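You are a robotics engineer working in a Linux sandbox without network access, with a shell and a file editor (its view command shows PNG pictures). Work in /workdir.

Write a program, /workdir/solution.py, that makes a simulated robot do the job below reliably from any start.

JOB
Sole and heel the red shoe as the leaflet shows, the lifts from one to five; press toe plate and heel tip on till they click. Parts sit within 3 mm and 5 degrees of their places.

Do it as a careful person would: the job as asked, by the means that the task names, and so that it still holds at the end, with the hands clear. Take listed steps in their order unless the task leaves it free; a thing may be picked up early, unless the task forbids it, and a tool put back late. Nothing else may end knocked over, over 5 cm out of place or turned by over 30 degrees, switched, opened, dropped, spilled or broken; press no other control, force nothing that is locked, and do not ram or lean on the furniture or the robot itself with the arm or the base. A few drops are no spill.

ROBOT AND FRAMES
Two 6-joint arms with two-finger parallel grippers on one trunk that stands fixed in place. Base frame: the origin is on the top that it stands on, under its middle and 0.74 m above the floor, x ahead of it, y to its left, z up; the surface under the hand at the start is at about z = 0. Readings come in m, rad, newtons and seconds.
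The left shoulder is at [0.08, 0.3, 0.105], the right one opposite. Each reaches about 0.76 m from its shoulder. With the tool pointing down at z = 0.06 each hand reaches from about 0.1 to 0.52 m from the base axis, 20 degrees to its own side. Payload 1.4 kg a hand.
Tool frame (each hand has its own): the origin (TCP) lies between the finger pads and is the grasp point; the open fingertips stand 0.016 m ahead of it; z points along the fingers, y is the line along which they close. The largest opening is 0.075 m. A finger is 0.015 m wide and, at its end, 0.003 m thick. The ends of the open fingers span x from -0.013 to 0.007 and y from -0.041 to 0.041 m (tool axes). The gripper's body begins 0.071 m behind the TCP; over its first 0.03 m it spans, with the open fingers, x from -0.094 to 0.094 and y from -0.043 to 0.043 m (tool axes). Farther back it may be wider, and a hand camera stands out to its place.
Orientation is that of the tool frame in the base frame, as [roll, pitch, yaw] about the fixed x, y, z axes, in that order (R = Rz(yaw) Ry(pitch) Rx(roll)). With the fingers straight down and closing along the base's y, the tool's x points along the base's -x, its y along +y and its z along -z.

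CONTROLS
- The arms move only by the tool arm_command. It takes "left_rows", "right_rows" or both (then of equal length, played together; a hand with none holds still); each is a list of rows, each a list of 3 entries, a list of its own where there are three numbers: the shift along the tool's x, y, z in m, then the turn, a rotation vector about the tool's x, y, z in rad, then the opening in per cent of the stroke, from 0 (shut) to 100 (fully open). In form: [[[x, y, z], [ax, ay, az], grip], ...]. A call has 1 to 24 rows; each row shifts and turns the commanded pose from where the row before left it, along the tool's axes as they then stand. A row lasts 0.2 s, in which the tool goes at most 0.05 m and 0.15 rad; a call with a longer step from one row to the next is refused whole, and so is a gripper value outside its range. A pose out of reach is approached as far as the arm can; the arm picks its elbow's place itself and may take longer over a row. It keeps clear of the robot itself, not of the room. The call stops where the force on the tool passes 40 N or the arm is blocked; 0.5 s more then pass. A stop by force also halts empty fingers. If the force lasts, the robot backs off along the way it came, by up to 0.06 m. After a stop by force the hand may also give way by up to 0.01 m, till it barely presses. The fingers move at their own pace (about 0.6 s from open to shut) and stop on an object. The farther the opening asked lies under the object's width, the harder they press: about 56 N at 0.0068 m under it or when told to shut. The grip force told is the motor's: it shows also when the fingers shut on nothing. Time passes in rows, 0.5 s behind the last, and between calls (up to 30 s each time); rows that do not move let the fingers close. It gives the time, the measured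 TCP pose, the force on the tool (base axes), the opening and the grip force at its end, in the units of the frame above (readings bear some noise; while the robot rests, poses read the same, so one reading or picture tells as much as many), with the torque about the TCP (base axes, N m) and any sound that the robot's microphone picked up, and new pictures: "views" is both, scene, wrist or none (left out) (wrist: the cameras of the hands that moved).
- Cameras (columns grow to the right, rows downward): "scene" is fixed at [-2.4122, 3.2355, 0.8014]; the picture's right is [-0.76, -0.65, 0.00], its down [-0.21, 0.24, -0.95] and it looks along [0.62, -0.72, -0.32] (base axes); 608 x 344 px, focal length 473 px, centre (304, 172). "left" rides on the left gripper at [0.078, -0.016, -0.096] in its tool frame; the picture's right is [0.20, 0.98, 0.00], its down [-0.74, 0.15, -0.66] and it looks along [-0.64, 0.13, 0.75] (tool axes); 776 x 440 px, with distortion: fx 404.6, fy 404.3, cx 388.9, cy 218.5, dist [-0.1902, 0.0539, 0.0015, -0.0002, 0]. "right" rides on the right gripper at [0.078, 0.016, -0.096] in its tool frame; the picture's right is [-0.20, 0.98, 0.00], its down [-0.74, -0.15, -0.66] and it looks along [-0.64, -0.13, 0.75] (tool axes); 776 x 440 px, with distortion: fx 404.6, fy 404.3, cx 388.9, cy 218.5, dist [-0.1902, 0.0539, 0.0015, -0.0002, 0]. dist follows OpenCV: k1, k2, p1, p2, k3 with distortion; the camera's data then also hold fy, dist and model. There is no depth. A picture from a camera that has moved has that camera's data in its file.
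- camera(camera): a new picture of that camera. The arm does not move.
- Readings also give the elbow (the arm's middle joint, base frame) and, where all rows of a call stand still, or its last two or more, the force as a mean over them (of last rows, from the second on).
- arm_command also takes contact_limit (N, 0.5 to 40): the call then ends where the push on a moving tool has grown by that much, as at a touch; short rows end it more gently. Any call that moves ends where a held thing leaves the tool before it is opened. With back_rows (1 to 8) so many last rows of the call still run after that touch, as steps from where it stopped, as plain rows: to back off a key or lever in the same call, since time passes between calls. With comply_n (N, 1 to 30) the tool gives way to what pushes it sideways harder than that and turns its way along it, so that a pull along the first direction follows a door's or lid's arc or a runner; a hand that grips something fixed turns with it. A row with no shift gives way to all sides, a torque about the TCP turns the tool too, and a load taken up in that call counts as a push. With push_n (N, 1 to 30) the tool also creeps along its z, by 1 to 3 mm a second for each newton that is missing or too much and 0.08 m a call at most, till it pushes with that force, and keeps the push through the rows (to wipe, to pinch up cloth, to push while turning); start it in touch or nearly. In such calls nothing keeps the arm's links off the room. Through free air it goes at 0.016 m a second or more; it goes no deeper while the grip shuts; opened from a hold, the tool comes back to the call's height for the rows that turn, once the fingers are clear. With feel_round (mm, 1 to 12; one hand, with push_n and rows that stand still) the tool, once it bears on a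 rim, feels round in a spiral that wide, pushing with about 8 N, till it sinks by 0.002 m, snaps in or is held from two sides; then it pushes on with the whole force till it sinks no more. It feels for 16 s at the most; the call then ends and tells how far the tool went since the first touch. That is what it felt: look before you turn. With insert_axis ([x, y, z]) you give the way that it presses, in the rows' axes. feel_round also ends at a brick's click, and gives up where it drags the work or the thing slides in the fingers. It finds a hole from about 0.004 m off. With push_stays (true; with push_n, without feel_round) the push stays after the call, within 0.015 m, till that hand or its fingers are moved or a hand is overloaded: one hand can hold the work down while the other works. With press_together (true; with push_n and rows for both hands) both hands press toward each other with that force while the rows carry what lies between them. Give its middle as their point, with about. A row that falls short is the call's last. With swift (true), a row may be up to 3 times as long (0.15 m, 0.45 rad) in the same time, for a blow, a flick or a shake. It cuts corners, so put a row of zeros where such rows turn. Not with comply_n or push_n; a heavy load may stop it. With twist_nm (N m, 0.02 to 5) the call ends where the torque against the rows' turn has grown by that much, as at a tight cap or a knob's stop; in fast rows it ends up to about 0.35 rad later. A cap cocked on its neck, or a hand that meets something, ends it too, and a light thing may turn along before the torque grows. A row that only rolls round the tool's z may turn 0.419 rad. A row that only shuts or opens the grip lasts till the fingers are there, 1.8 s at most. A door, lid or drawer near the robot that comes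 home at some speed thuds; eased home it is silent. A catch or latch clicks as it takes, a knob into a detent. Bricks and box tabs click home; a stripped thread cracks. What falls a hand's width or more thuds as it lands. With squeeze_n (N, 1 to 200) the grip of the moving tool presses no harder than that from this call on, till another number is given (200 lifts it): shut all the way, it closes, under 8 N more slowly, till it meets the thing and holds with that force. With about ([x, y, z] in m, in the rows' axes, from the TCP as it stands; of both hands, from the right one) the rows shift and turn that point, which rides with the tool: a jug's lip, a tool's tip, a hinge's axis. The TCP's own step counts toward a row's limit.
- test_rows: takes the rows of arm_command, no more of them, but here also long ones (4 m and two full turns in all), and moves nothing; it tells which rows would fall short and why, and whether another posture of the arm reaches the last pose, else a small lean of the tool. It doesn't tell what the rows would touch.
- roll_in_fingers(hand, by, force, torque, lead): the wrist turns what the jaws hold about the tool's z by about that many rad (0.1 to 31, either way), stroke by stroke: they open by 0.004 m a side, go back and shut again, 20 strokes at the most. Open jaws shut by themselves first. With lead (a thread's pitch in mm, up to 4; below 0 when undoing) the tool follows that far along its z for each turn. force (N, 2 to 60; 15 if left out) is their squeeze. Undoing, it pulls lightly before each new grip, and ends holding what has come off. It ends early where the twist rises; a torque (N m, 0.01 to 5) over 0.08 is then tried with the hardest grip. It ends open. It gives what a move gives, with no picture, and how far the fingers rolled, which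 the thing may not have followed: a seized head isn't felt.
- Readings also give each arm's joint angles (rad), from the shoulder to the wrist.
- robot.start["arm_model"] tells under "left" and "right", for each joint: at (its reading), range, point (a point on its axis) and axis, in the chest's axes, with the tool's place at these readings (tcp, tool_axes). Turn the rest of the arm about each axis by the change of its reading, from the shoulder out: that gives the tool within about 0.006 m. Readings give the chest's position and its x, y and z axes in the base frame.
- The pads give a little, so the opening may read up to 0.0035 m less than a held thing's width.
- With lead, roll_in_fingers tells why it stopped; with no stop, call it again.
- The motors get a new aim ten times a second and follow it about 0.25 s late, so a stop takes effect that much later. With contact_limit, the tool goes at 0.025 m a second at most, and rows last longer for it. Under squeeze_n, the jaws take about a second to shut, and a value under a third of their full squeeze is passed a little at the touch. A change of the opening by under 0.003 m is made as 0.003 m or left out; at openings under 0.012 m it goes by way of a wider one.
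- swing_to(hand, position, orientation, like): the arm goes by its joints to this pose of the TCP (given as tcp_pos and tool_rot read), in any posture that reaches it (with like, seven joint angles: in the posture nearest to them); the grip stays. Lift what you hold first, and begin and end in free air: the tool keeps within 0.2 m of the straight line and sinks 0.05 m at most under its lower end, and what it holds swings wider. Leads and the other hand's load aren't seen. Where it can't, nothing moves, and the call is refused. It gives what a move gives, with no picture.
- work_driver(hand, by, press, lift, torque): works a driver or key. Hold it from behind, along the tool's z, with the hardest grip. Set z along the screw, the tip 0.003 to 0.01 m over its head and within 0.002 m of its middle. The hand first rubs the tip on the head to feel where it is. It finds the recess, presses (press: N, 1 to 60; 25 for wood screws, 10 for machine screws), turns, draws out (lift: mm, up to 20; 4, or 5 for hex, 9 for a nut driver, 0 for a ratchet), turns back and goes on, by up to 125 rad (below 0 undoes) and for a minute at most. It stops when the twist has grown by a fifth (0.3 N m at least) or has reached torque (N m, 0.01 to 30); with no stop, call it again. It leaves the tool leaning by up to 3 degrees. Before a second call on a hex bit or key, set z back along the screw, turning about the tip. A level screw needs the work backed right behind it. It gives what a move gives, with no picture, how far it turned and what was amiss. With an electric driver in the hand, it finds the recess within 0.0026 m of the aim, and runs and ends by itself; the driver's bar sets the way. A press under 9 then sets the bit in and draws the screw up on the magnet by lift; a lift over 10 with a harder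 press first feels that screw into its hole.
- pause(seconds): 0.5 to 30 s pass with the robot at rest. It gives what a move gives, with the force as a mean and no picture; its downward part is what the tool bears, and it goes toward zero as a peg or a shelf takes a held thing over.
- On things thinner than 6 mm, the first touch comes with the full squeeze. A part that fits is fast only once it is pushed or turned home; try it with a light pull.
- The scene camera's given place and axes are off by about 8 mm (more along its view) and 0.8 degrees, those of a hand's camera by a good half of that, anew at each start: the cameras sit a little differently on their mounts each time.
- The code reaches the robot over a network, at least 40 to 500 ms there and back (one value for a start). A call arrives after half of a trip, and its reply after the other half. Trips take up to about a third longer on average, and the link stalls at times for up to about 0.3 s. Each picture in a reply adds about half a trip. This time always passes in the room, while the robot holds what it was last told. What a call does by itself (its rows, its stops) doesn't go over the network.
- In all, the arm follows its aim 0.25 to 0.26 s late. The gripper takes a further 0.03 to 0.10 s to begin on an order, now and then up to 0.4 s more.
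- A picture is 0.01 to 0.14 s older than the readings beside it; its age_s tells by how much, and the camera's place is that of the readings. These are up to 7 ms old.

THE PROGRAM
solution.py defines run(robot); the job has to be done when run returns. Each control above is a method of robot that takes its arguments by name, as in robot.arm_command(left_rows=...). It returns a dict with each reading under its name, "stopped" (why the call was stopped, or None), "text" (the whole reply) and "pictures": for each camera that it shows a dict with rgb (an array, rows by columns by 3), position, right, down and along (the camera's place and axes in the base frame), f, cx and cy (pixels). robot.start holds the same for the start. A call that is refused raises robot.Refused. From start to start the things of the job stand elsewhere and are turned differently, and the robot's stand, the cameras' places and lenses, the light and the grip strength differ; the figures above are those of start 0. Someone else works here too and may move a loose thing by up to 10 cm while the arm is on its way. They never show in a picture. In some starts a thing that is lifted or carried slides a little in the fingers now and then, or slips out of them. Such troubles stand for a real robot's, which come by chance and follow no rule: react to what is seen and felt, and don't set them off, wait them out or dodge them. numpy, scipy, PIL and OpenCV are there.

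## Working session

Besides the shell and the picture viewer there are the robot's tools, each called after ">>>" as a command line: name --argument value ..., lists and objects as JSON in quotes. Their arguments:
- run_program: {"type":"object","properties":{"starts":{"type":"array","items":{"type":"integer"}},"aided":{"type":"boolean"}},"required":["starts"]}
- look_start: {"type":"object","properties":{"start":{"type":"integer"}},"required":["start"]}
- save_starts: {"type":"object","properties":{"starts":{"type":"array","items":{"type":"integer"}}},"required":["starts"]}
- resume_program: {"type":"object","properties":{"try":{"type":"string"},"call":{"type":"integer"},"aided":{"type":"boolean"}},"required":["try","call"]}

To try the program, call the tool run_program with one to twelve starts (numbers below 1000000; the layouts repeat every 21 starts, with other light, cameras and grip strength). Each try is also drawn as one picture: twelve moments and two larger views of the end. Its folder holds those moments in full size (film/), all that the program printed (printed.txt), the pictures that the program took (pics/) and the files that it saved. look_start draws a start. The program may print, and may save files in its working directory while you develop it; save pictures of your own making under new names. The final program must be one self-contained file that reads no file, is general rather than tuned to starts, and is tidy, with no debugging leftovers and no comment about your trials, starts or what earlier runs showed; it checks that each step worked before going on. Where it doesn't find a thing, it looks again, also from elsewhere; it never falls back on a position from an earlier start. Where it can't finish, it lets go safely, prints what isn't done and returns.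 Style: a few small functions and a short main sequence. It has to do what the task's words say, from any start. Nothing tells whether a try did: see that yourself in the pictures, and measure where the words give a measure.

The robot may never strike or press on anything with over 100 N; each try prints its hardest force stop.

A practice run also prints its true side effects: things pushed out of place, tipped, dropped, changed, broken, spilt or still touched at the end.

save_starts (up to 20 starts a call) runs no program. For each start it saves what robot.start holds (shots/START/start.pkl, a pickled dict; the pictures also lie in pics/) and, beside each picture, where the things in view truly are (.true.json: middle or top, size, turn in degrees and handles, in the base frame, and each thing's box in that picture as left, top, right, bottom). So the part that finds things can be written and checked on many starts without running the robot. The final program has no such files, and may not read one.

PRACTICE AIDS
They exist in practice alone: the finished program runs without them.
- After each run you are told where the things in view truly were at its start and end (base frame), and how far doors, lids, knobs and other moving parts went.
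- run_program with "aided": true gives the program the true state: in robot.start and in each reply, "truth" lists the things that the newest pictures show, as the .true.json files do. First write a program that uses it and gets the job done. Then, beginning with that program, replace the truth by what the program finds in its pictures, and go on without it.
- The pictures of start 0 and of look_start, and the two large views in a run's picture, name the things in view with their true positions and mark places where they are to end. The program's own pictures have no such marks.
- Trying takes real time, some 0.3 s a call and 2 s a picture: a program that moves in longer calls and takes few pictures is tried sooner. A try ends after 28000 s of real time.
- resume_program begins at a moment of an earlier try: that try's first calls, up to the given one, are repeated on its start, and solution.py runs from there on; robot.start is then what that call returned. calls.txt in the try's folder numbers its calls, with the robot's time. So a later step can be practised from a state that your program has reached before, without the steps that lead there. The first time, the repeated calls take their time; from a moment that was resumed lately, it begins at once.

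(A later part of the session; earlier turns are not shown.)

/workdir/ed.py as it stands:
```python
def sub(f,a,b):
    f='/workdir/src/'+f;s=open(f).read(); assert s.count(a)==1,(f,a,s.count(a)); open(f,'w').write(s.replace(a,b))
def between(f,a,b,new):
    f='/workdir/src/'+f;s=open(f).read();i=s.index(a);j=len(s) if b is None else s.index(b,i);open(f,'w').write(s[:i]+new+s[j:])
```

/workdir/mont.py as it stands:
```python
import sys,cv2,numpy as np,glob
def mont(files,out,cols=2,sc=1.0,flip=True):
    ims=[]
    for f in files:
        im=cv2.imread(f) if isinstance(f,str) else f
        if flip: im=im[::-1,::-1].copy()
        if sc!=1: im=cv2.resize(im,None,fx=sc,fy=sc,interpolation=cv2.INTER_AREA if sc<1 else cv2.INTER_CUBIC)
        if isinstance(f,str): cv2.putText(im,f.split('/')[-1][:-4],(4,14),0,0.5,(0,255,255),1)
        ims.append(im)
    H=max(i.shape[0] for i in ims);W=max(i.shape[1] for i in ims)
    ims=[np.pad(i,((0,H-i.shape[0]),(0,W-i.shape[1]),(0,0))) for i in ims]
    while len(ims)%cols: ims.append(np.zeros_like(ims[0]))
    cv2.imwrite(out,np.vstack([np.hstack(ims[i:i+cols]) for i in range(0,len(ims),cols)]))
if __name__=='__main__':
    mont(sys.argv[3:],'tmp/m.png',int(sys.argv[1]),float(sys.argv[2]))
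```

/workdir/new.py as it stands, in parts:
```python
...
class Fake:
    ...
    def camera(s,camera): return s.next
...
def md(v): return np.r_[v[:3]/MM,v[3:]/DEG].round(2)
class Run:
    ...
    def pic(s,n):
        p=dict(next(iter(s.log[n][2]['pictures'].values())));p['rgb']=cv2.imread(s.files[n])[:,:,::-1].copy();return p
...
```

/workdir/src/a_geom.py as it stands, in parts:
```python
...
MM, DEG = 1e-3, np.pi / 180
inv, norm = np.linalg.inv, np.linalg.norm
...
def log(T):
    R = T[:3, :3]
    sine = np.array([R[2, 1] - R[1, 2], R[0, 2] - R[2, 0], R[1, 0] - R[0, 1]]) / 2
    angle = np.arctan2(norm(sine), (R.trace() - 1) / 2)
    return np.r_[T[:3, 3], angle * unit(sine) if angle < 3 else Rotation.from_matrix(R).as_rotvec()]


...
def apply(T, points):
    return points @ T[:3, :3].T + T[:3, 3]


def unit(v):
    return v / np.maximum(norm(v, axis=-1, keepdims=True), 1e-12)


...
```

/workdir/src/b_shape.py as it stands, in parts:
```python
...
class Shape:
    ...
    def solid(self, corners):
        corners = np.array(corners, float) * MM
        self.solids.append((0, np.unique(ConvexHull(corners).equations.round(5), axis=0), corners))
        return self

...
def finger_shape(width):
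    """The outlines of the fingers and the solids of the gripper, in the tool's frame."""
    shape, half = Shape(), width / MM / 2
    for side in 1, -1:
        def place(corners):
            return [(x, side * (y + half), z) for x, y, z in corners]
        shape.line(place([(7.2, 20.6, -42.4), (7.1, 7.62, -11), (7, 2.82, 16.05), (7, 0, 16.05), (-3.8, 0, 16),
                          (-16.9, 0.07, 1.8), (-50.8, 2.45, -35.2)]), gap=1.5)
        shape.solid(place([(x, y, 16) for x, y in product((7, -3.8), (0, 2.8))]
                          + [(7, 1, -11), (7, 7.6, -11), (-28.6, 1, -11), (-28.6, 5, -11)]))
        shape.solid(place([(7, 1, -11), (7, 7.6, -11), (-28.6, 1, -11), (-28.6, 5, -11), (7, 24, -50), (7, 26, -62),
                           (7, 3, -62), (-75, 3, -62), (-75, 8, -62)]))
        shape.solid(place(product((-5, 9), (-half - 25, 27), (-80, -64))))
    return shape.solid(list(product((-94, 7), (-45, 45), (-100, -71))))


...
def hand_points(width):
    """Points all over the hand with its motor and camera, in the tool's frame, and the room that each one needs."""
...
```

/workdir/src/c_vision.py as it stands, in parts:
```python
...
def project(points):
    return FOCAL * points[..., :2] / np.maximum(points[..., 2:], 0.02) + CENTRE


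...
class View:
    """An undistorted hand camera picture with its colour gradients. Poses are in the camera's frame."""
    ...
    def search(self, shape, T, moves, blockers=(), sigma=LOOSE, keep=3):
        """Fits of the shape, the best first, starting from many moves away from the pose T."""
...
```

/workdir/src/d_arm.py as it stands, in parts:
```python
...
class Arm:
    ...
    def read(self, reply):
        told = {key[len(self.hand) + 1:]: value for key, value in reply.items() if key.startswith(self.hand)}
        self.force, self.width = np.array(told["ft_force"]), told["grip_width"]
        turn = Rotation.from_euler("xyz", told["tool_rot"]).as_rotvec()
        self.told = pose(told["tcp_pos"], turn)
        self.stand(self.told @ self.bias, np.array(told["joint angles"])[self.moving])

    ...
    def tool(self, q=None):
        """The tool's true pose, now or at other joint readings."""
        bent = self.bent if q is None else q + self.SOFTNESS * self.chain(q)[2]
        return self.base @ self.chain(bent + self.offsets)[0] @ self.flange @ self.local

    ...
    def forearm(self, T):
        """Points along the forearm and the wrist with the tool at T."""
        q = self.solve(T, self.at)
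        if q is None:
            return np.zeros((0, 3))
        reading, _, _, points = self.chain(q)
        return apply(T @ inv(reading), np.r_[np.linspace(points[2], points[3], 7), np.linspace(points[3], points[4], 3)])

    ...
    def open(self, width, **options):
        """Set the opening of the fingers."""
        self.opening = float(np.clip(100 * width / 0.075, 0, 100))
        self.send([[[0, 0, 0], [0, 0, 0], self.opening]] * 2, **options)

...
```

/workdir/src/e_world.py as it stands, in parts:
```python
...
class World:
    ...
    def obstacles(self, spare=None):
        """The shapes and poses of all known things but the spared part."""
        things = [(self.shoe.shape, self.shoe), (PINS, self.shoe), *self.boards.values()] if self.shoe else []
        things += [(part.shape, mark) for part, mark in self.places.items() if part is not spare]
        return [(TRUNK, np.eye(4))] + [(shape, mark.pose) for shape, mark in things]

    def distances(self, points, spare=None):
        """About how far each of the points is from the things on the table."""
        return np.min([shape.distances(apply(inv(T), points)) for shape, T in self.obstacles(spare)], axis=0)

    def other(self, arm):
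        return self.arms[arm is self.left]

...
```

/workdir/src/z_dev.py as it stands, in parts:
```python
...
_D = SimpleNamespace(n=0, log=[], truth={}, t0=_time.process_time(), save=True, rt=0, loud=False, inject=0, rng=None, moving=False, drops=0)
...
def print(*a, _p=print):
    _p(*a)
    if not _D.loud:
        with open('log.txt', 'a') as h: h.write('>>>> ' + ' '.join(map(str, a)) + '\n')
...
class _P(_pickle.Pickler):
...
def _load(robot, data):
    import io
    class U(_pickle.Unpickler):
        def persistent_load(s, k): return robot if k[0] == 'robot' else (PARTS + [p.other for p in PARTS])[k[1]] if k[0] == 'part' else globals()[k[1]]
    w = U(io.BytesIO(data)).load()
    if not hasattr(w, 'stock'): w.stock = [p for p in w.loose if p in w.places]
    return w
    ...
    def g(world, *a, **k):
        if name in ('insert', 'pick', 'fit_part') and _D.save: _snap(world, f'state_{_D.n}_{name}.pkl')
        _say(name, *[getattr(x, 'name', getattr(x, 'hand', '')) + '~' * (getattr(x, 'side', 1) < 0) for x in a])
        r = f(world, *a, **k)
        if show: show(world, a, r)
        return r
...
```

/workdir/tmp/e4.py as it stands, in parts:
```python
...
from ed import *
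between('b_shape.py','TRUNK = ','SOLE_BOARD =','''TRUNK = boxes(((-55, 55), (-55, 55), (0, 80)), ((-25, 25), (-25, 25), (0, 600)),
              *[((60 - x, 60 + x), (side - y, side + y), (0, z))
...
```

View /workdir/tmp/a.jpg

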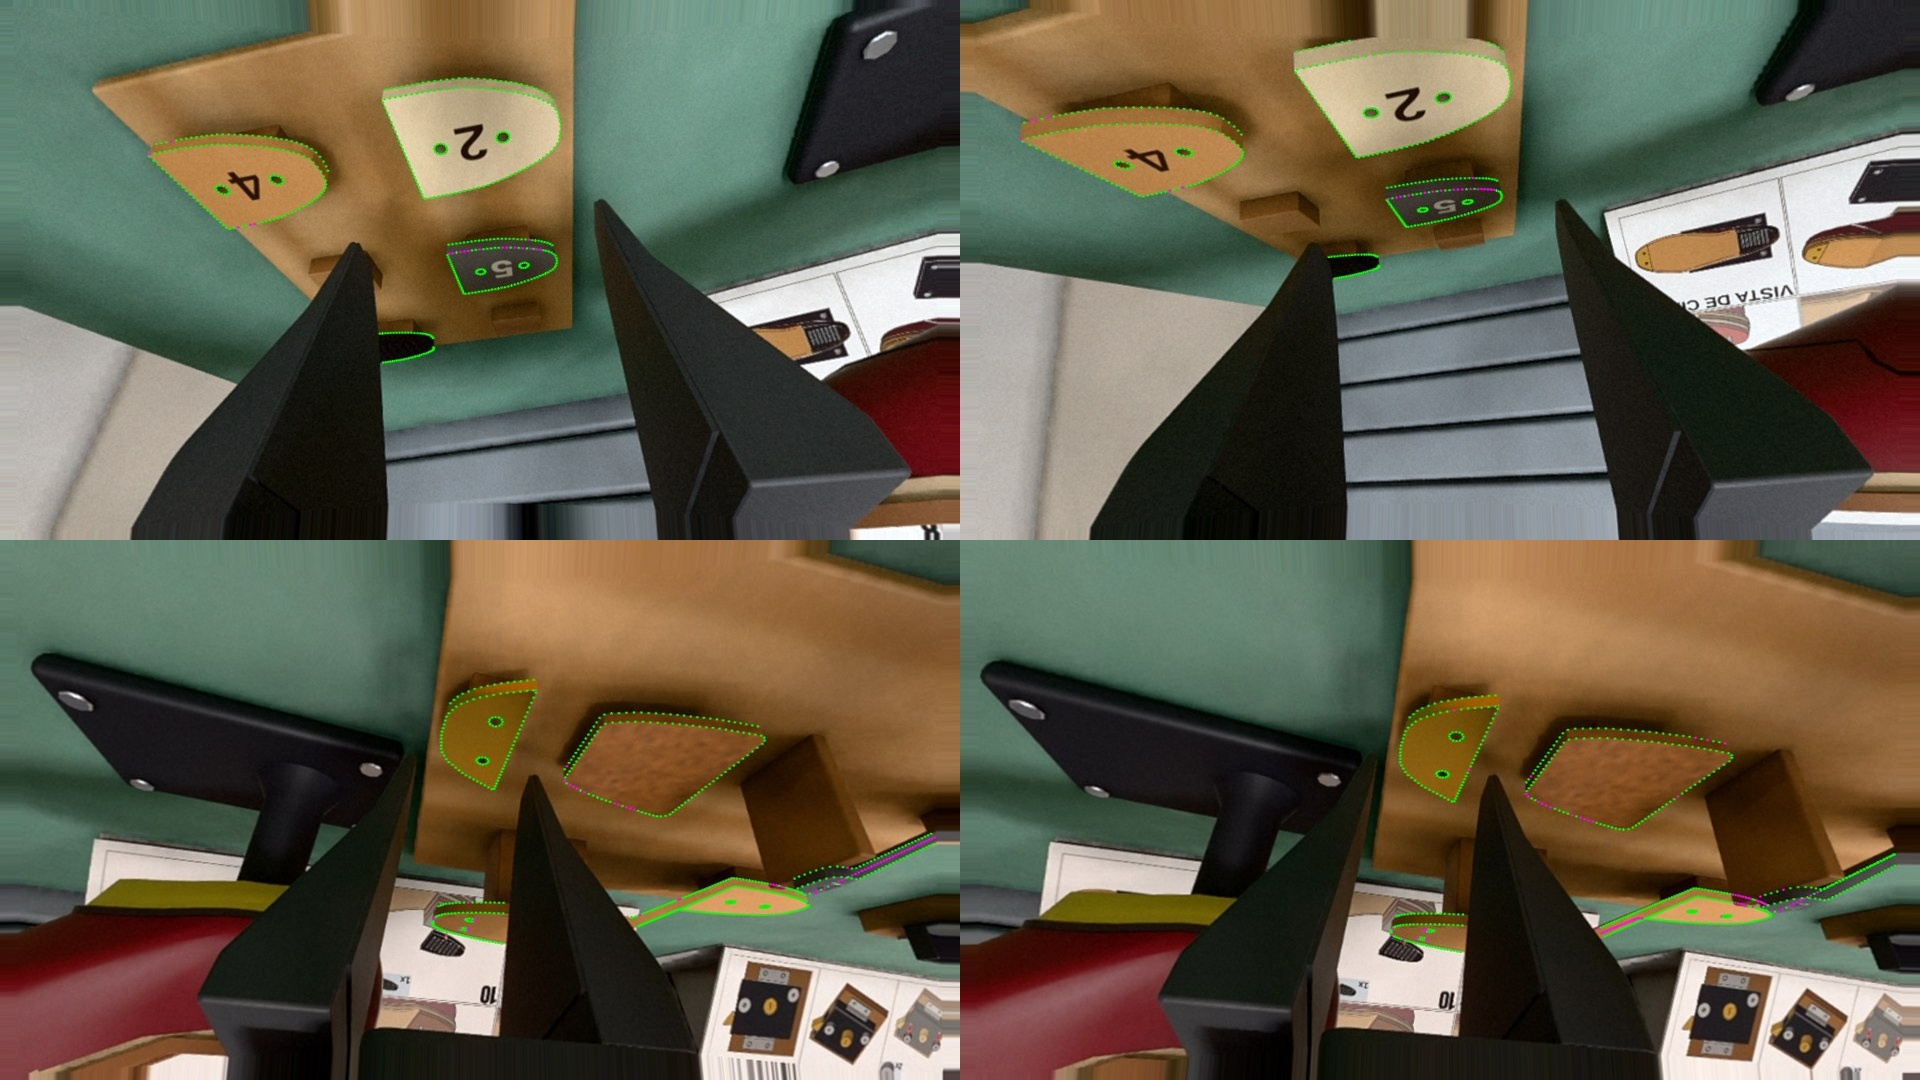

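```bash
cd /workdir && cat > t_near.py <<'E'
from new import *
exec(open('src/z_dev.py').read())
_D.save=False
import sys,re
class R:
    def test_rows(s,**k): return {'text':''}
def near(run,n,hand):
    r=Run(run)
    fs=sorted((int(re.search(r'state_(\d+)_',f).group(1)),f) for f in glob.glob(r.dir+'/state_*'))
    f=min(fs,key=lambda x:abs(x[0]-n)+(x[0]<n)*10)[1]
    w=_load(R(),open(f,'rb').read());arm=getattr(w,hand)
    arm.read(r.log[n][2]);T=arm.tool()
    pts,need=hand_points(round(arm.width,3));P=apply(T,pts)
    print(run,n,f.split('/')[-1],'F',arm.force,'T',md(log(T))[:3],'axis',T[:3,2].round(2),'x',T[:3,0].round(2),'w',arm.width)
    for k,(shape,M) in enumerate(w.obstacles()):
        d=shape.distances(apply(inv(M),P));i=d.argmin()
        fa=arm.forearm(T);d2=shape.distances(apply(inv(M),fa))
        if d[i]<.025 or d2.min()<.07: print('   obst',k,len(shape.solids),'d',round(d[i]/MM,1),'hand pt',(pts[i]/MM).round(),'obst pt',(apply(inv(M),P[i])/MM).round(),'forearm',round(d2.min()/MM),d2.argmin())
    print('   lowest',round(P[:,2].min()/MM,1))
for a in [('029_start36',45,'left'),('029_start36',47,'left'),('029_start36',637,'right'),('029_start36',647,'right'),('029_start36',649,'right'),('029_start36',659,'right'),('029_start32',242,'left'),('029_start32',257,'left'),('029_start32',272,'left'),('029_start32',297,'left'),('029_start37',138,'left'),('029_start37',477,'left')]:
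    kw=Run(a[0]).log[a[1]][1];near(a[0],a[1],'left' if 'left_rows' in kw else 'right')
E
OMP_NUM_THREADS=1 python t_near.py
```

```text
029_start36 45 state_50_lost.pkl F [-5.9  2.6 10.9] T [255.09 235.7   46.14] axis [ 0.36  0.04 -0.93] x [-0.93 -0.12 -0.36] w 0.0357
   obst 0 6 d 7.2 hand pt [  97.   32. -130.] obst pt [115. 250. 133.] forearm 135 8
   obst 1 5 d 13.6 hand pt [-76. -45. -62.] obst pt [ 10. -29.  13.] forearm 112 9
   obst 2 2 d 11.9 hand pt [-94. -45. -65.] obst pt [  8. -14.  22.] forearm 72 9
   obst 4 7 d 9.0 hand pt [ 7. 18. 16.] obst pt [160.  -0.   1.] forearm 175 9
   obst 12 1 d 13.0 hand pt [ 7. 22.  7.] obst pt [38. -3. 17.] forearm 205 9
   obst 14 1 d 5.7 hand pt [ 7. 18. 16.] obst pt [-18.  -1.   9.] forearm 206 9
   lowest 28.7
029_start36 47 state_50_lost.pkl F [-7.9  2.1  7.8] T [256.27 235.69  44.42] axis [ 0.37  0.04 -0.93] x [-0.92 -0.12 -0.37] w 0.0359
   obst 0 6 d 7.2 hand pt [  97.   32. -130.] obst pt [115. 250. 129.] forearm 133 8
   obst 1 5 d 12.8 hand pt [-76. -45. -62.] obst pt [  9. -29.  12.] forearm 110 9
   obst 2 2 d 11.9 hand pt [-94. -45. -65.] obst pt [  7. -14.  21.] forearm 70 9
   obst 4 7 d 8.7 hand pt [ 7. 18. 16.] obst pt [161.   1.  -1.] forearm 173 9
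   obst 12 1 d 13.2 hand pt [ 7. 22.  7.] obst pt [38. -2. 15.] forearm 204 9
   obst 14 1 d 5.4 hand pt [ 7. 18. 16.] obst pt [-17.   1.   7.] forearm 204 9
   lowest 26.8
029_start36 637 state_642_lost.pkl F [-8.6 -7.5 12.6] T [270.1  -47.93  89.12] axis [ 0.25 -0.05 -0.97] x [-0.95  0.18 -0.25] w 0.0713
   obst 1 5 d 13.3 hand pt [-41.  50. -57.] obst pt [210. -33.  36.] forearm 110 9
   lowest 71.8
029_start36 647 state_652_lost.pkl F [-4.2 -3.4  7.2] T [271.64 -47.2   87.1 ] axis [ 0.42 -0.08 -0.9 ] x [-0.89  0.17 -0.43] w 0.0715
   obst 1 5 d 15.2 hand pt [-61.  42. -54.] obst pt [218. -26.  43.] forearm 101 9
   lowest 69.4
029_start36 649 state_652_lost.pkl F [-2.7 -2.9 -0.9] T [271.6  -50.92  81.16] axis [ 0.42 -0.11 -0.9 ] x [-0.88  0.17 -0.44] w 0.072
   obst 1 5 d 15.7 hand pt [-68.  43. -58.] obst pt [221. -21.  43.] forearm 102 9
   lowest 63.0
029_start36 659 state_662_lost.pkl F [-1.7 -3.3 -0.4] T [273.   -46.02  70.08] axis [ 0.59 -0.12 -0.8 ] x [-0.78  0.17 -0.6 ] w 0.0718
   obst 1 5 d 16.6 hand pt [-75.  44. -62.] obst pt [215. -33.  46.] forearm 87 9
   lowest 52.9
029_start32 242 state_245_lost.pkl F [-1.1  2.7  2. ] T [163.31 158.27  22.93] axis [ 0.26  0.04 -0.96] x [-0.95 -0.17 -0.27] w 0.07
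   obst 12 1 d 6.4 hand pt [ -4. -38.  16.] obst pt [ 21. -26.   8.] forearm 195 9
   obst 14 1 d 5.1 hand pt [ 6. 35. 16.] obst pt [-34.  -2.   5.] forearm 193 9
   lowest 5.6
029_start32 257 state_260_lost.pkl F [-1.   1.6  2.7] T [162.47 158.8   23.1 ] axis [ 0.41  0.07 -0.91] x [-0.9  -0.15 -0.42] w 0.07
   obst 12 1 d 6.9 hand pt [ -4. -38.  16.] obst pt [ 20. -27.   9.] forearm 194 9
   obst 14 1 d 5.8 hand pt [ 6. 35. 16.] obst pt [-35.   0.   5.] forearm 192 9
   lowest 5.6
029_start32 272 state_275_lost.pkl F [0.3 0.6 2.8] T [164.   159.46  22.26] axis [ 0.1   0.01 -1.  ] x [-0.98 -0.17 -0.1 ] w 0.07
   obst 12 1 d 7.4 hand pt [ -8. -38.  12.] obst pt [ 20. -28.  11.] forearm 190 9
   obst 14 1 d 5.7 hand pt [ -4. -35.  16.] obst pt [35.  6.  6.] forearm 187 9
   lowest 5.4
029_start32 297 state_300_lost.pkl F [ 0.4  1.1 14.2] T [161.33 156.41  20.88] axis [ 0.59  0.1  -0.8 ] x [-0.79 -0.15 -0.59] w 0.07
   obst 12 1 d 5.1 hand pt [  1. -38.  16.] obst pt [ 22. -25.   7.] forearm 180 9
   obst 14 1 d 3.5 hand pt [ 7. 35. 16.] obst pt [-32.   1.   3.] forearm 178 9
   lowest 3.5
029_start37 138 state_141_lost.pkl F [-2.8 -0.8 -0.4] T [233.01 173.53  38.11] axis [ 0.35  0.25 -0.9 ] x [-0.74 -0.52 -0.43] w 0.075
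   obst 1 5 d 17.5 hand pt [-85. -45. -65.] obst pt [ 42. -43.  14.] forearm 75 9
   obst 14 1 d 12.7 hand pt [  7. -39.  16.] obst pt [39. -1. 19.] forearm 202 9
   lowest 20.6
029_start37 477 state_480_lost.pkl F [-2.2  2.4 -1. ] T [239.96  67.47  56.25] axis [ 0.46 -0.46 -0.76] x [-0.45  0.62 -0.65] w 0.0749
   obst 1 5 d 15.0 hand pt [-94.  45. -62.] obst pt [139. -53.  48.] forearm 104 9
   lowest 36.6
```

```bash
cd /workdir && grep -n -A3 "turn_over" runs/029_start3[2678]/log.txt | grep look | cut -c1-110 | head -20; cat > t_tq.py <<'E'
from new import *
for run,n in [('029_start36',45),('029_start36',47),('029_start36',637),('029_start36',639),('029_start36',647),('029_start32',297)]:
    r=Run(run);kw,rep=r.log[n][1:];h='left' if 'left_rows' in kw else 'right'
    R=Rotation.from_euler('xyz',rep[h+'_tool_rot']).as_matrix();F=R.T@rep[h+'_ft_force'];M=R.T@rep[h+'_wrist_torque']
    p=np.cross(F,M)/(F@F);u=unit(F)
    print(run,n,'F',F.round(1),'M',M.round(2),[ ((p+u*(z-p[2])/u[2])/MM).round() for z in (0,-.04,-.06,-.08,-.1)])
E
python t_tq.py
```

```text
runs/029_start32/log.txt-59-[85 137s]   look r corkf:0.85/1.3 loc [-0. -0. -0.] F [ 1.  -0.4  2.9] 
runs/029_start32/log.txt-60-[87 139s]   look r corkf:0.86/1.3 loc [-0.  0.  0.] F [ 0.1 -1.9 -2.8] 
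runs/029_start32/log.txt-61-[89 141s]   look r corkf:0.80/1.3 loc [-0.2 -0.2 -0.1] F [-1.8 -2.6 -2. ] 
runs/029_start32/log.txt-576-[810 1249s]   look l lift2:0.90/1.2 loc [-0. -0.  0.] F [ 0.2 -1.1  1.3] 
runs/029_start32/log.txt-577-[812 1252s]   look l shoe:0.63/0.2 lift2:0.91/1.2 loc [-0.1  0.1 -0. ] F [-1.3  2
runs/029_start32/log.txt-578-[814 1254s]   look l lift2:0.88/1.2 loc [-0.  -0.2 -0.1] F [-0.4  0.9  2.1] 
runs/029_start37/log.txt-59-[84 134s]   look l shoe:0.80/0.3 lift2:0.90/1.2 loc [-0.3 -0.  -0.1] F [0.9 0.9 1.
runs/029_start37/log.txt-60-[86 137s]   look l shoe:0.74/0.2 lift2:0.88/1.2 loc [-0.   0.1  0. ] F [-0.4  1.7 
runs/029_start37/log.txt-61-[88 139s]   look l lift2:0.83/1.2 loc [-0.   0.  -0.1] F [-0.3  2.8 -1. ] 
029_start36 45 F [  0.9   3.7 -12.1] M [ 0.71 -0.99 -0.14] [array([-80., -60.,   0.]), array([-77., -47., -40.]), array([-76., -41., -60.]), array([-74., -35., -80.]), array([ -73.,  -29., -100.])]
029_start36 47 F [  3.8   3.5 -10. ] M [ 0.65 -0.99 -0.14] [array([-99., -64.,   0.]), array([-84., -50., -40.]), array([-77., -42., -60.]), array([-69., -35., -80.]), array([ -62.,  -28., -100.])]
029_start36 637 F [  3.5  -8.5 -14.3] M [-1.25 -0.92  0.22] [array([-64.,  87.,   0.]), array([-54.,  64., -40.]), array([-49.,  52., -60.]), array([-44.,  40., -80.]), array([ -39.,   28., -100.])]
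029_start36 639 F [ 1.7 -6.3 -9.4] M [-0.83 -0.61  0.18] [array([-61.,  89.,   0.]), array([-54.,  62., -40.]), array([-50.,  49., -60.]), array([-47.,  36., -80.]), array([ -43.,   22., -100.])]
029_start36 647 F [-0.  -3.9 -8.1] M [-0.56 -0.39  0.21] [array([-49.,  69.,   0.]), array([-49.,  50., -40.]), array([-49.,  41., -60.]), array([-49.,  31., -80.]), array([ -49.,   22., -100.])]
029_start32 297 F [ -9.2   1.3 -10.8] M [ 0.46  0.02 -0.28] [array([  3., -38.,   0.]), array([-31., -33., -40.]), array([-48., -30., -60.]), array([-65., -28., -80.]), array([ -82.,  -26., -100.])]
```

```bash
cd /workdir && python - <<'E'
import cv2,numpy as np
ims=[cv2.imread(f'/workdir/runs/029_start{s}/o{n:03d}.jpg') for s,n in ((32,85),(32,810),(37,84),(37,88))]
cv2.imwrite('/workdir/tmp/a.jpg',np.vstack([np.hstack(ims[:2]),np.hstack(ims[2:])]))
E
```

```text
(no output)
```

View /workdir/tmp/a.jpg

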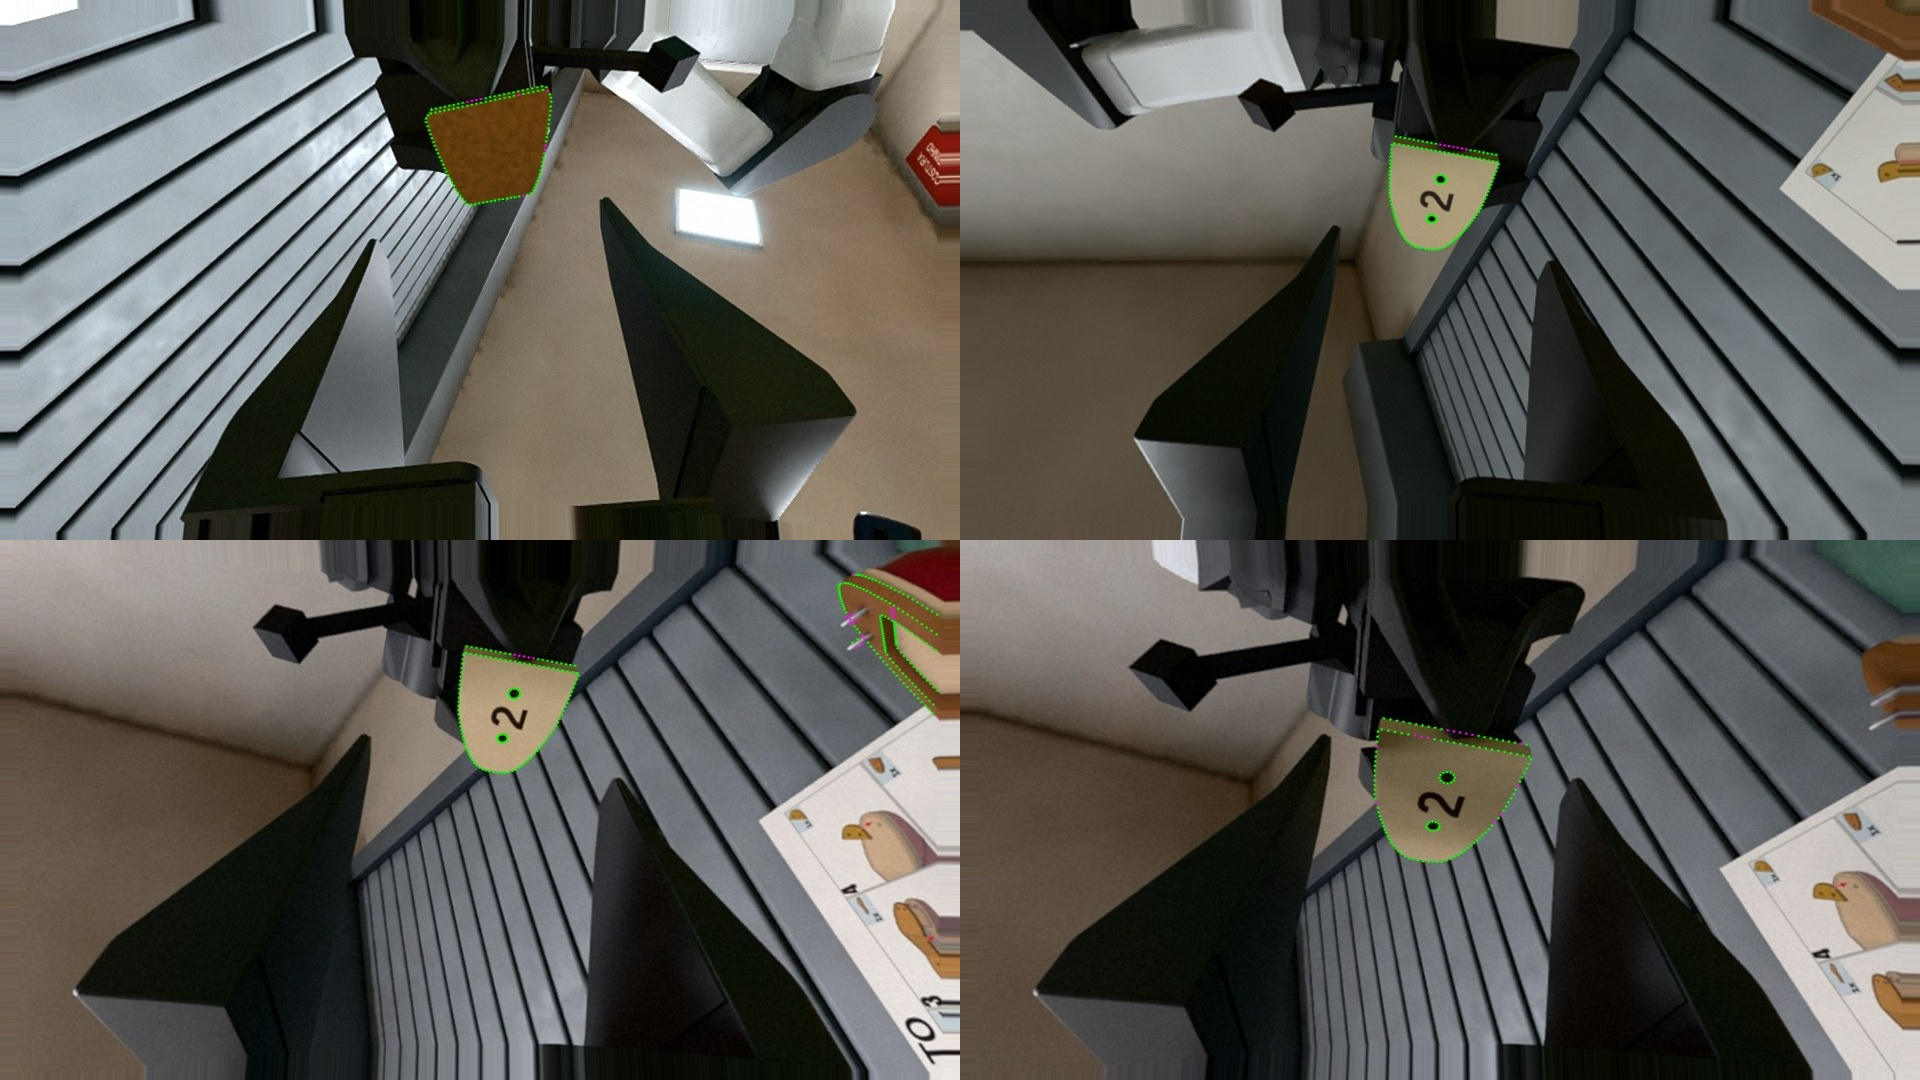

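```bash
cd /workdir && cat > t_hand.py <<'E'
from new import *
exec(open('src/z_dev.py').read())
_D.save=False
import sys,re
class R:
    def test_rows(s,**k): return {'text':''}
def show(run,n,extra):
    r=Run(run)
    fs=sorted((int(re.search(r'state_(\d+)_',f).group(1)),f) for f in glob.glob(r.dir+'/state_*'))
    f=min(fs,key=lambda x:abs(x[0]-n)+(x[0]<n)*1000)[1]
    w=_load(R(),open(f,'rb').read());h=r.log[n][1]['camera'];t=getattr(w,h);g=w.other(t)
    k=max(i for i in range(n) if r.log[i][0]=='arm_command')
    for a in w.arms: a.local=np.eye(4);a.read(r.log[k][2])
    v=View(r.pic(n));T=inv(t.camera())@g.tool()
    im=(255*(v.rgb/255)**.45).astype(np.uint8)[:,:,::-1].copy();sc=2;im=cv2.resize(im,None,fx=sc,fy=sc,interpolation=cv2.INTER_CUBIC)
    half=g.width/MM/2
    def ln(pts,c):
        uv=project(apply(T,np.array(pts)*MM))*sc
        cv2.polylines(im,[uv.astype(np.int32)],False,c,1,cv2.LINE_AA)
    for s in 1,-1:
        P=lambda L:[(x,s*(y+half),z) for x,y,z in L]
        ln(P([(7,26,-62),(7,24,-50),(7,7.6,-11),(7,2.8,16),(-3.8,2.8,16),(-28.6,5,-11),(-75,8,-62),(7,26,-62)]),(0,255,0))
        ln(P(extra),(0,0,255))
    print(run,n,'giver width',g.width,'eye in tool',md(log(inv(T)))[:3])
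    return im[:600]
ex=[(-28.6,7.6,-11),(-78,26,-48),(-78,26,-62),(-78,0,-62),(-78,0,-48),(-78,26,-48)]
ims=[show(f'029_start{s}',n,ex) for s,n in ((32,810),(32,814),(37,88),(37,90))]
cv2.imwrite('tmp/a.jpg',np.vstack([np.hstack([i[:,500:1450] for i in ims[:2]]),np.hstack([i[:,500:1450] for i in ims[2:]])]))
E
OMP_NUM_THREADS=1 python t_hand.py
```

```text
029_start32 810 giver width 0.0581 eye in tool [  64.42 -120.53  168.5 ]
029_start32 814 giver width 0.0581 eye in tool [  53.81 -119.64  121.61]
029_start37 88 giver width 0.0582 eye in tool [  65.6  -100.56  100.92]
029_start37 90 giver width 0.0582 eye in tool [  62.12 -100.11   92.65]
```

View /workdir/tmp/a.jpg

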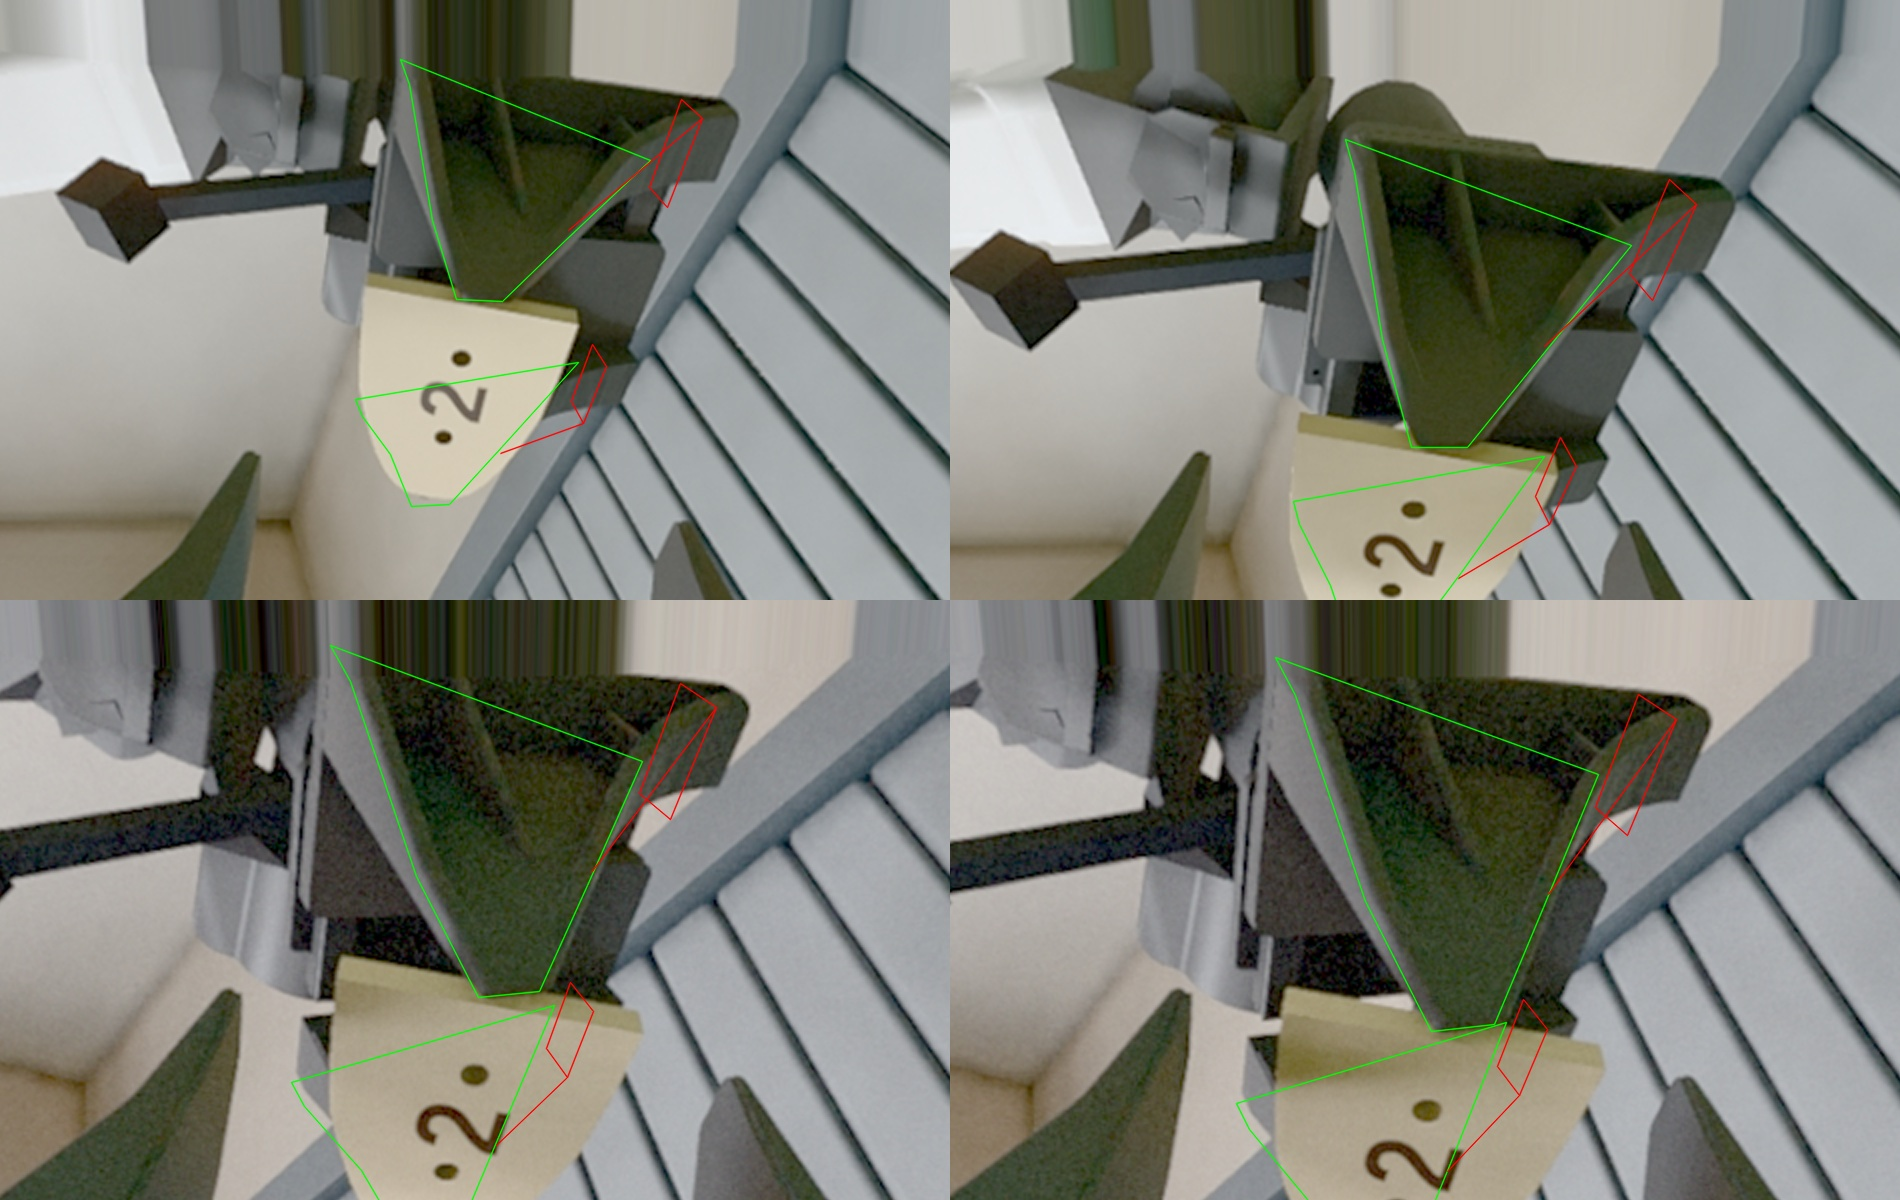

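```bash
cd /workdir && cp -r src old_src5 && python - <<'E'
from ed import *
sub('b_shape.py','''        shape.solid(place([(x, y, 16) for x, y in product((7, -3.8), (0, 2.8))]
                          + [(7, 1, -11), (7, 7.6, -11), (-28.6, 1, -11), (-28.6, 5, -11)]))
        shape.solid(place([(7, 1, -11), (7, 7.6, -11), (-28.6, 1, -11), (-28.6, 5, -11), (7, 24, -50), (7, 26, -62),
                           (7, 3, -62), (-75, 3, -62), (-75, 8, -62)]))
''','''        tip, waist, root = ([(x, y, z) for x, y in product((7, back), sides)] for back, sides, z in
                            [(-3.8, (0, 2.8), 16), (-28.6, (1, 7.6), -11), (-66, (2, 24), -50)])
        shape.solid(place(tip + waist)).solid(place(waist + root)).solid(place(product((7, -94), (2, 25), (-48, -62))))
''')
E
cat t_plan.py; cat t_grip.py; OMP_NUM_THREADS=1 python t_near.py | cut -c1-150
```

```text
from t_reach import *
from types import SimpleNamespace as NS
w.shoe=NS(shape=shoe,pose=SH)
for i,La in enumerate(LAY):
    o=[];t0=time.time()
    for p in PARTS:
        w.places={p:NS(pose=La[p])}
        try: a,G,d=choose_grip(w,p)
        except Failed as e: o.append(str(e));continue
        T=up(.045)@La[p]@G;a.q=a.at;a.width=.075 if clearance(w,a,up(.015)@La[p]@G,.075)>.012 else opening(p)
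        way=way_out(w,a,a.nearest(T,.04))
        o.append(f"{a.hand[0]}{180-tilt(G)/DEG:.0f}{'' if d else '*'}/{ease(w,a,p,La[p]@G,(0,.015)):.1f}/{len(way)}:{min(99,room(w,a,way)/MM):.0f}")
    print(i,*o,round(time.time()-t0,1))
from new import *
SH=level([.3414,.2072,.1187],-90*DEG)
st=pickle.load(open('shots/0/start.pkl','rb'))
def lay(i):
    B={}
    for f in glob.glob(f'shots/{i}/pics/*.true.json'):
        for x in json.load(open(f))['things']:
            if x['name']=='parts board': B[SOLE_BOARD if x['size'][0]>.2 else HEEL_BOARD]=level([*x['centre'][:2],0],x['yaw']*DEG)
    return B
Arm.reaches=lambda *a:True
def world(i):
    w=World(Fake(st));w.shoe=w.add(shoe_shape(),SH,spread(1,1));B=lay(i)
    for p in SHANK,LIFTS[0]:
        w.place(p,B[p.board]@p.home);w.lay_out(p)
    return w
if __name__=='__main__':
  for i in range(20):
    w=world(i);out=[];t=time.time()
    for p in PARTS:
        try:
            a,g,o,d=choose_grip(w,p);T=w.places[p].pose@g.pose
            out.append(f"{p.name[:2]}{p.name[-1]}:{a.hand[0]}{'D' if d else ' '}{180-tilt(g.pose)/DEG:3.0f} g{(o-g.width)/MM:2.0f} e{ease(w,a,p,T,o):.1f}")
        except Failed as e: out.append(str(e))
        w.join(p)
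    print(i,' | '.join(out),round(time.time()-t))
029_start36 45 state_50_lost.pkl F [-5.9  2.6 10.9] T [255.09 235.7   46.14] axis [ 0.36  0.04 -0.93] x [-0.93 -0.12 -0.36] w 0.0357
   obst 0 6 d 7.2 hand pt [  97.   32. -130.] obst pt [115. 250. 133.] forearm 135 8
   obst 1 5 d 1.1 hand pt [-77. -43. -48.] obst pt [  7. -24.  -0.] forearm 112 9
   obst 2 2 d 6.8 hand pt [-94. -43. -50.] obst pt [ 5. -9.  8.] forearm 72 9
   obst 4 7 d 9.0 hand pt [ 7. 18. 16.] obst pt [160.  -0.   1.] forearm 175 9
   obst 12 1 d 13.0 hand pt [ 7. 22.  7.] obst pt [38. -3. 17.] forearm 205 9
   obst 14 1 d 5.7 hand pt [ 7. 18. 16.] obst pt [-18.  -1.   9.] forearm 206 9
   lowest 28.7
029_start36 47 state_50_lost.pkl F [-7.9  2.1  7.8] T [256.27 235.69  44.42] axis [ 0.37  0.04 -0.93] x [-0.92 -0.12 -0.37] w 0.0359
   obst 0 6 d 7.2 hand pt [  97.   32. -130.] obst pt [115. 250. 129.] forearm 133 8
   obst 1 5 d 0.9 hand pt [-77. -43. -48.] obst pt [  7. -23.  -1.] forearm 110 9
   obst 2 2 d 6.7 hand pt [-94. -43. -50.] obst pt [ 5. -9.  8.] forearm 70 9
   obst 4 7 d 8.7 hand pt [ 7. 18. 16.] obst pt [161.   1.  -1.] forearm 173 9
   obst 12 1 d 13.2 hand pt [ 7. 22.  7.] obst pt [38. -2. 15.] forearm 204 9
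   obst 14 1 d 5.4 hand pt [ 7. 18. 16.] obst pt [-17.   1.   7.] forearm 204 9
   lowest 26.8
029_start36 637 state_642_lost.pkl F [-8.6 -7.5 12.6] T [270.1  -47.93  89.12] axis [ 0.25 -0.05 -0.97] x [-0.95  0.18 -0.25] w 0.0713
   obst 1 5 d -2.3 hand pt [-52.  60. -48.] obst pt [202. -19.  30.] forearm 110 9
   lowest 71.8
029_start36 647 state_652_lost.pkl F [-4.2 -3.4  7.2] T [271.64 -47.2   87.1 ] axis [ 0.42 -0.08 -0.9 ] x [-0.89  0.17 -0.43] w 0.0715
   obst 1 5 d 2.5 hand pt [-52.  60. -48.] obst pt [199. -29.  34.] forearm 101 9
   lowest 69.4
029_start36 649 state_652_lost.pkl F [-2.7 -2.9 -0.9] T [271.6  -50.92  81.16] axis [ 0.42 -0.11 -0.9 ] x [-0.88  0.17 -0.44] w 0.072
   obst 1 5 d 1.7 hand pt [-69.  61. -48.] obst pt [204. -13.  35.] forearm 102 9
   lowest 63.0
029_start36 659 state_662_lost.pkl F [-1.7 -3.3 -0.4] T [273.   -46.02  70.08] axis [ 0.59 -0.12 -0.8 ] x [-0.78  0.17 -0.6 ] w 0.0718
   obst 1 5 d 0.8 hand pt [-69.  61. -48.] obst pt [199. -26.  31.] forearm 87 9
   lowest 52.9
029_start32 242 state_245_lost.pkl F [-1.1  2.7  2. ] T [163.31 158.27  22.93] axis [ 0.26  0.04 -0.96] x [-0.95 -0.17 -0.27] w 0.07
   obst 12 1 d 6.4 hand pt [ -4. -38.  16.] obst pt [ 21. -26.   8.] forearm 195 9
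   obst 14 1 d 5.1 hand pt [ 6. 35. 16.] obst pt [-34.  -2.   5.] forearm 193 9
   lowest 5.6
029_start32 257 state_260_lost.pkl F [-1.   1.6  2.7] T [162.47 158.8   23.1 ] axis [ 0.41  0.07 -0.91] x [-0.9  -0.15 -0.42] w 0.07
   obst 12 1 d 6.9 hand pt [ -4. -38.  16.] obst pt [ 20. -27.   9.] forearm 194 9
   obst 14 1 d 5.8 hand pt [ 6. 35. 16.] obst pt [-35.   0.   5.] forearm 192 9
   lowest 5.6
029_start32 272 state_275_lost.pkl F [0.3 0.6 2.8] T [164.   159.46  22.26] axis [ 0.1   0.01 -1.  ] x [-0.98 -0.17 -0.1 ] w 0.07
   obst 12 1 d 7.4 hand pt [ -8. -38.  12.] obst pt [ 20. -28.  11.] forearm 190 9
   obst 14 1 d 5.7 hand pt [ -4. -35.  16.] obst pt [35.  6.  6.] forearm 187 9
   lowest 5.4
029_start32 297 state_300_lost.pkl F [ 0.4  1.1 14.2] T [161.33 156.41  20.88] axis [ 0.59  0.1  -0.8 ] x [-0.79 -0.15 -0.59] w 0.07
   obst 12 1 d 5.1 hand pt [  1. -38.  16.] obst pt [ 22. -25.   7.] forearm 180 9
   obst 14 1 d 3.5 hand pt [ 7. 35. 16.] obst pt [-32.   1.   3.] forearm 178 9
   lowest 3.5
029_start37 138 state_141_lost.pkl F [-2.8 -0.8 -0.4] T [233.01 173.53  38.11] axis [ 0.35  0.25 -0.9 ] x [-0.74 -0.52 -0.43] w 0.075
   obst 1 5 d 1.0 hand pt [-86. -61. -48.] obst pt [ 51. -27.  -1.] forearm 75 9
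   obst 2 2 d 21.1 hand pt [-94. -59. -50.] obst pt [ 45. -23.   4.] forearm 106 9
   obst 14 1 d 12.7 hand pt [  7. -39.  16.] obst pt [39. -1. 19.] forearm 202 9
   lowest 20.6
029_start37 477 state_480_lost.pkl F [-2.2  2.4 -1. ] T [239.96  67.47  56.25] axis [ 0.46 -0.46 -0.76] x [-0.45  0.62 -0.65] w 0.0749
   obst 1 5 d 0.1 hand pt [-86.  61. -48.] obst pt [131. -39.  33.] forearm 104 9
   lowest 36.6
```

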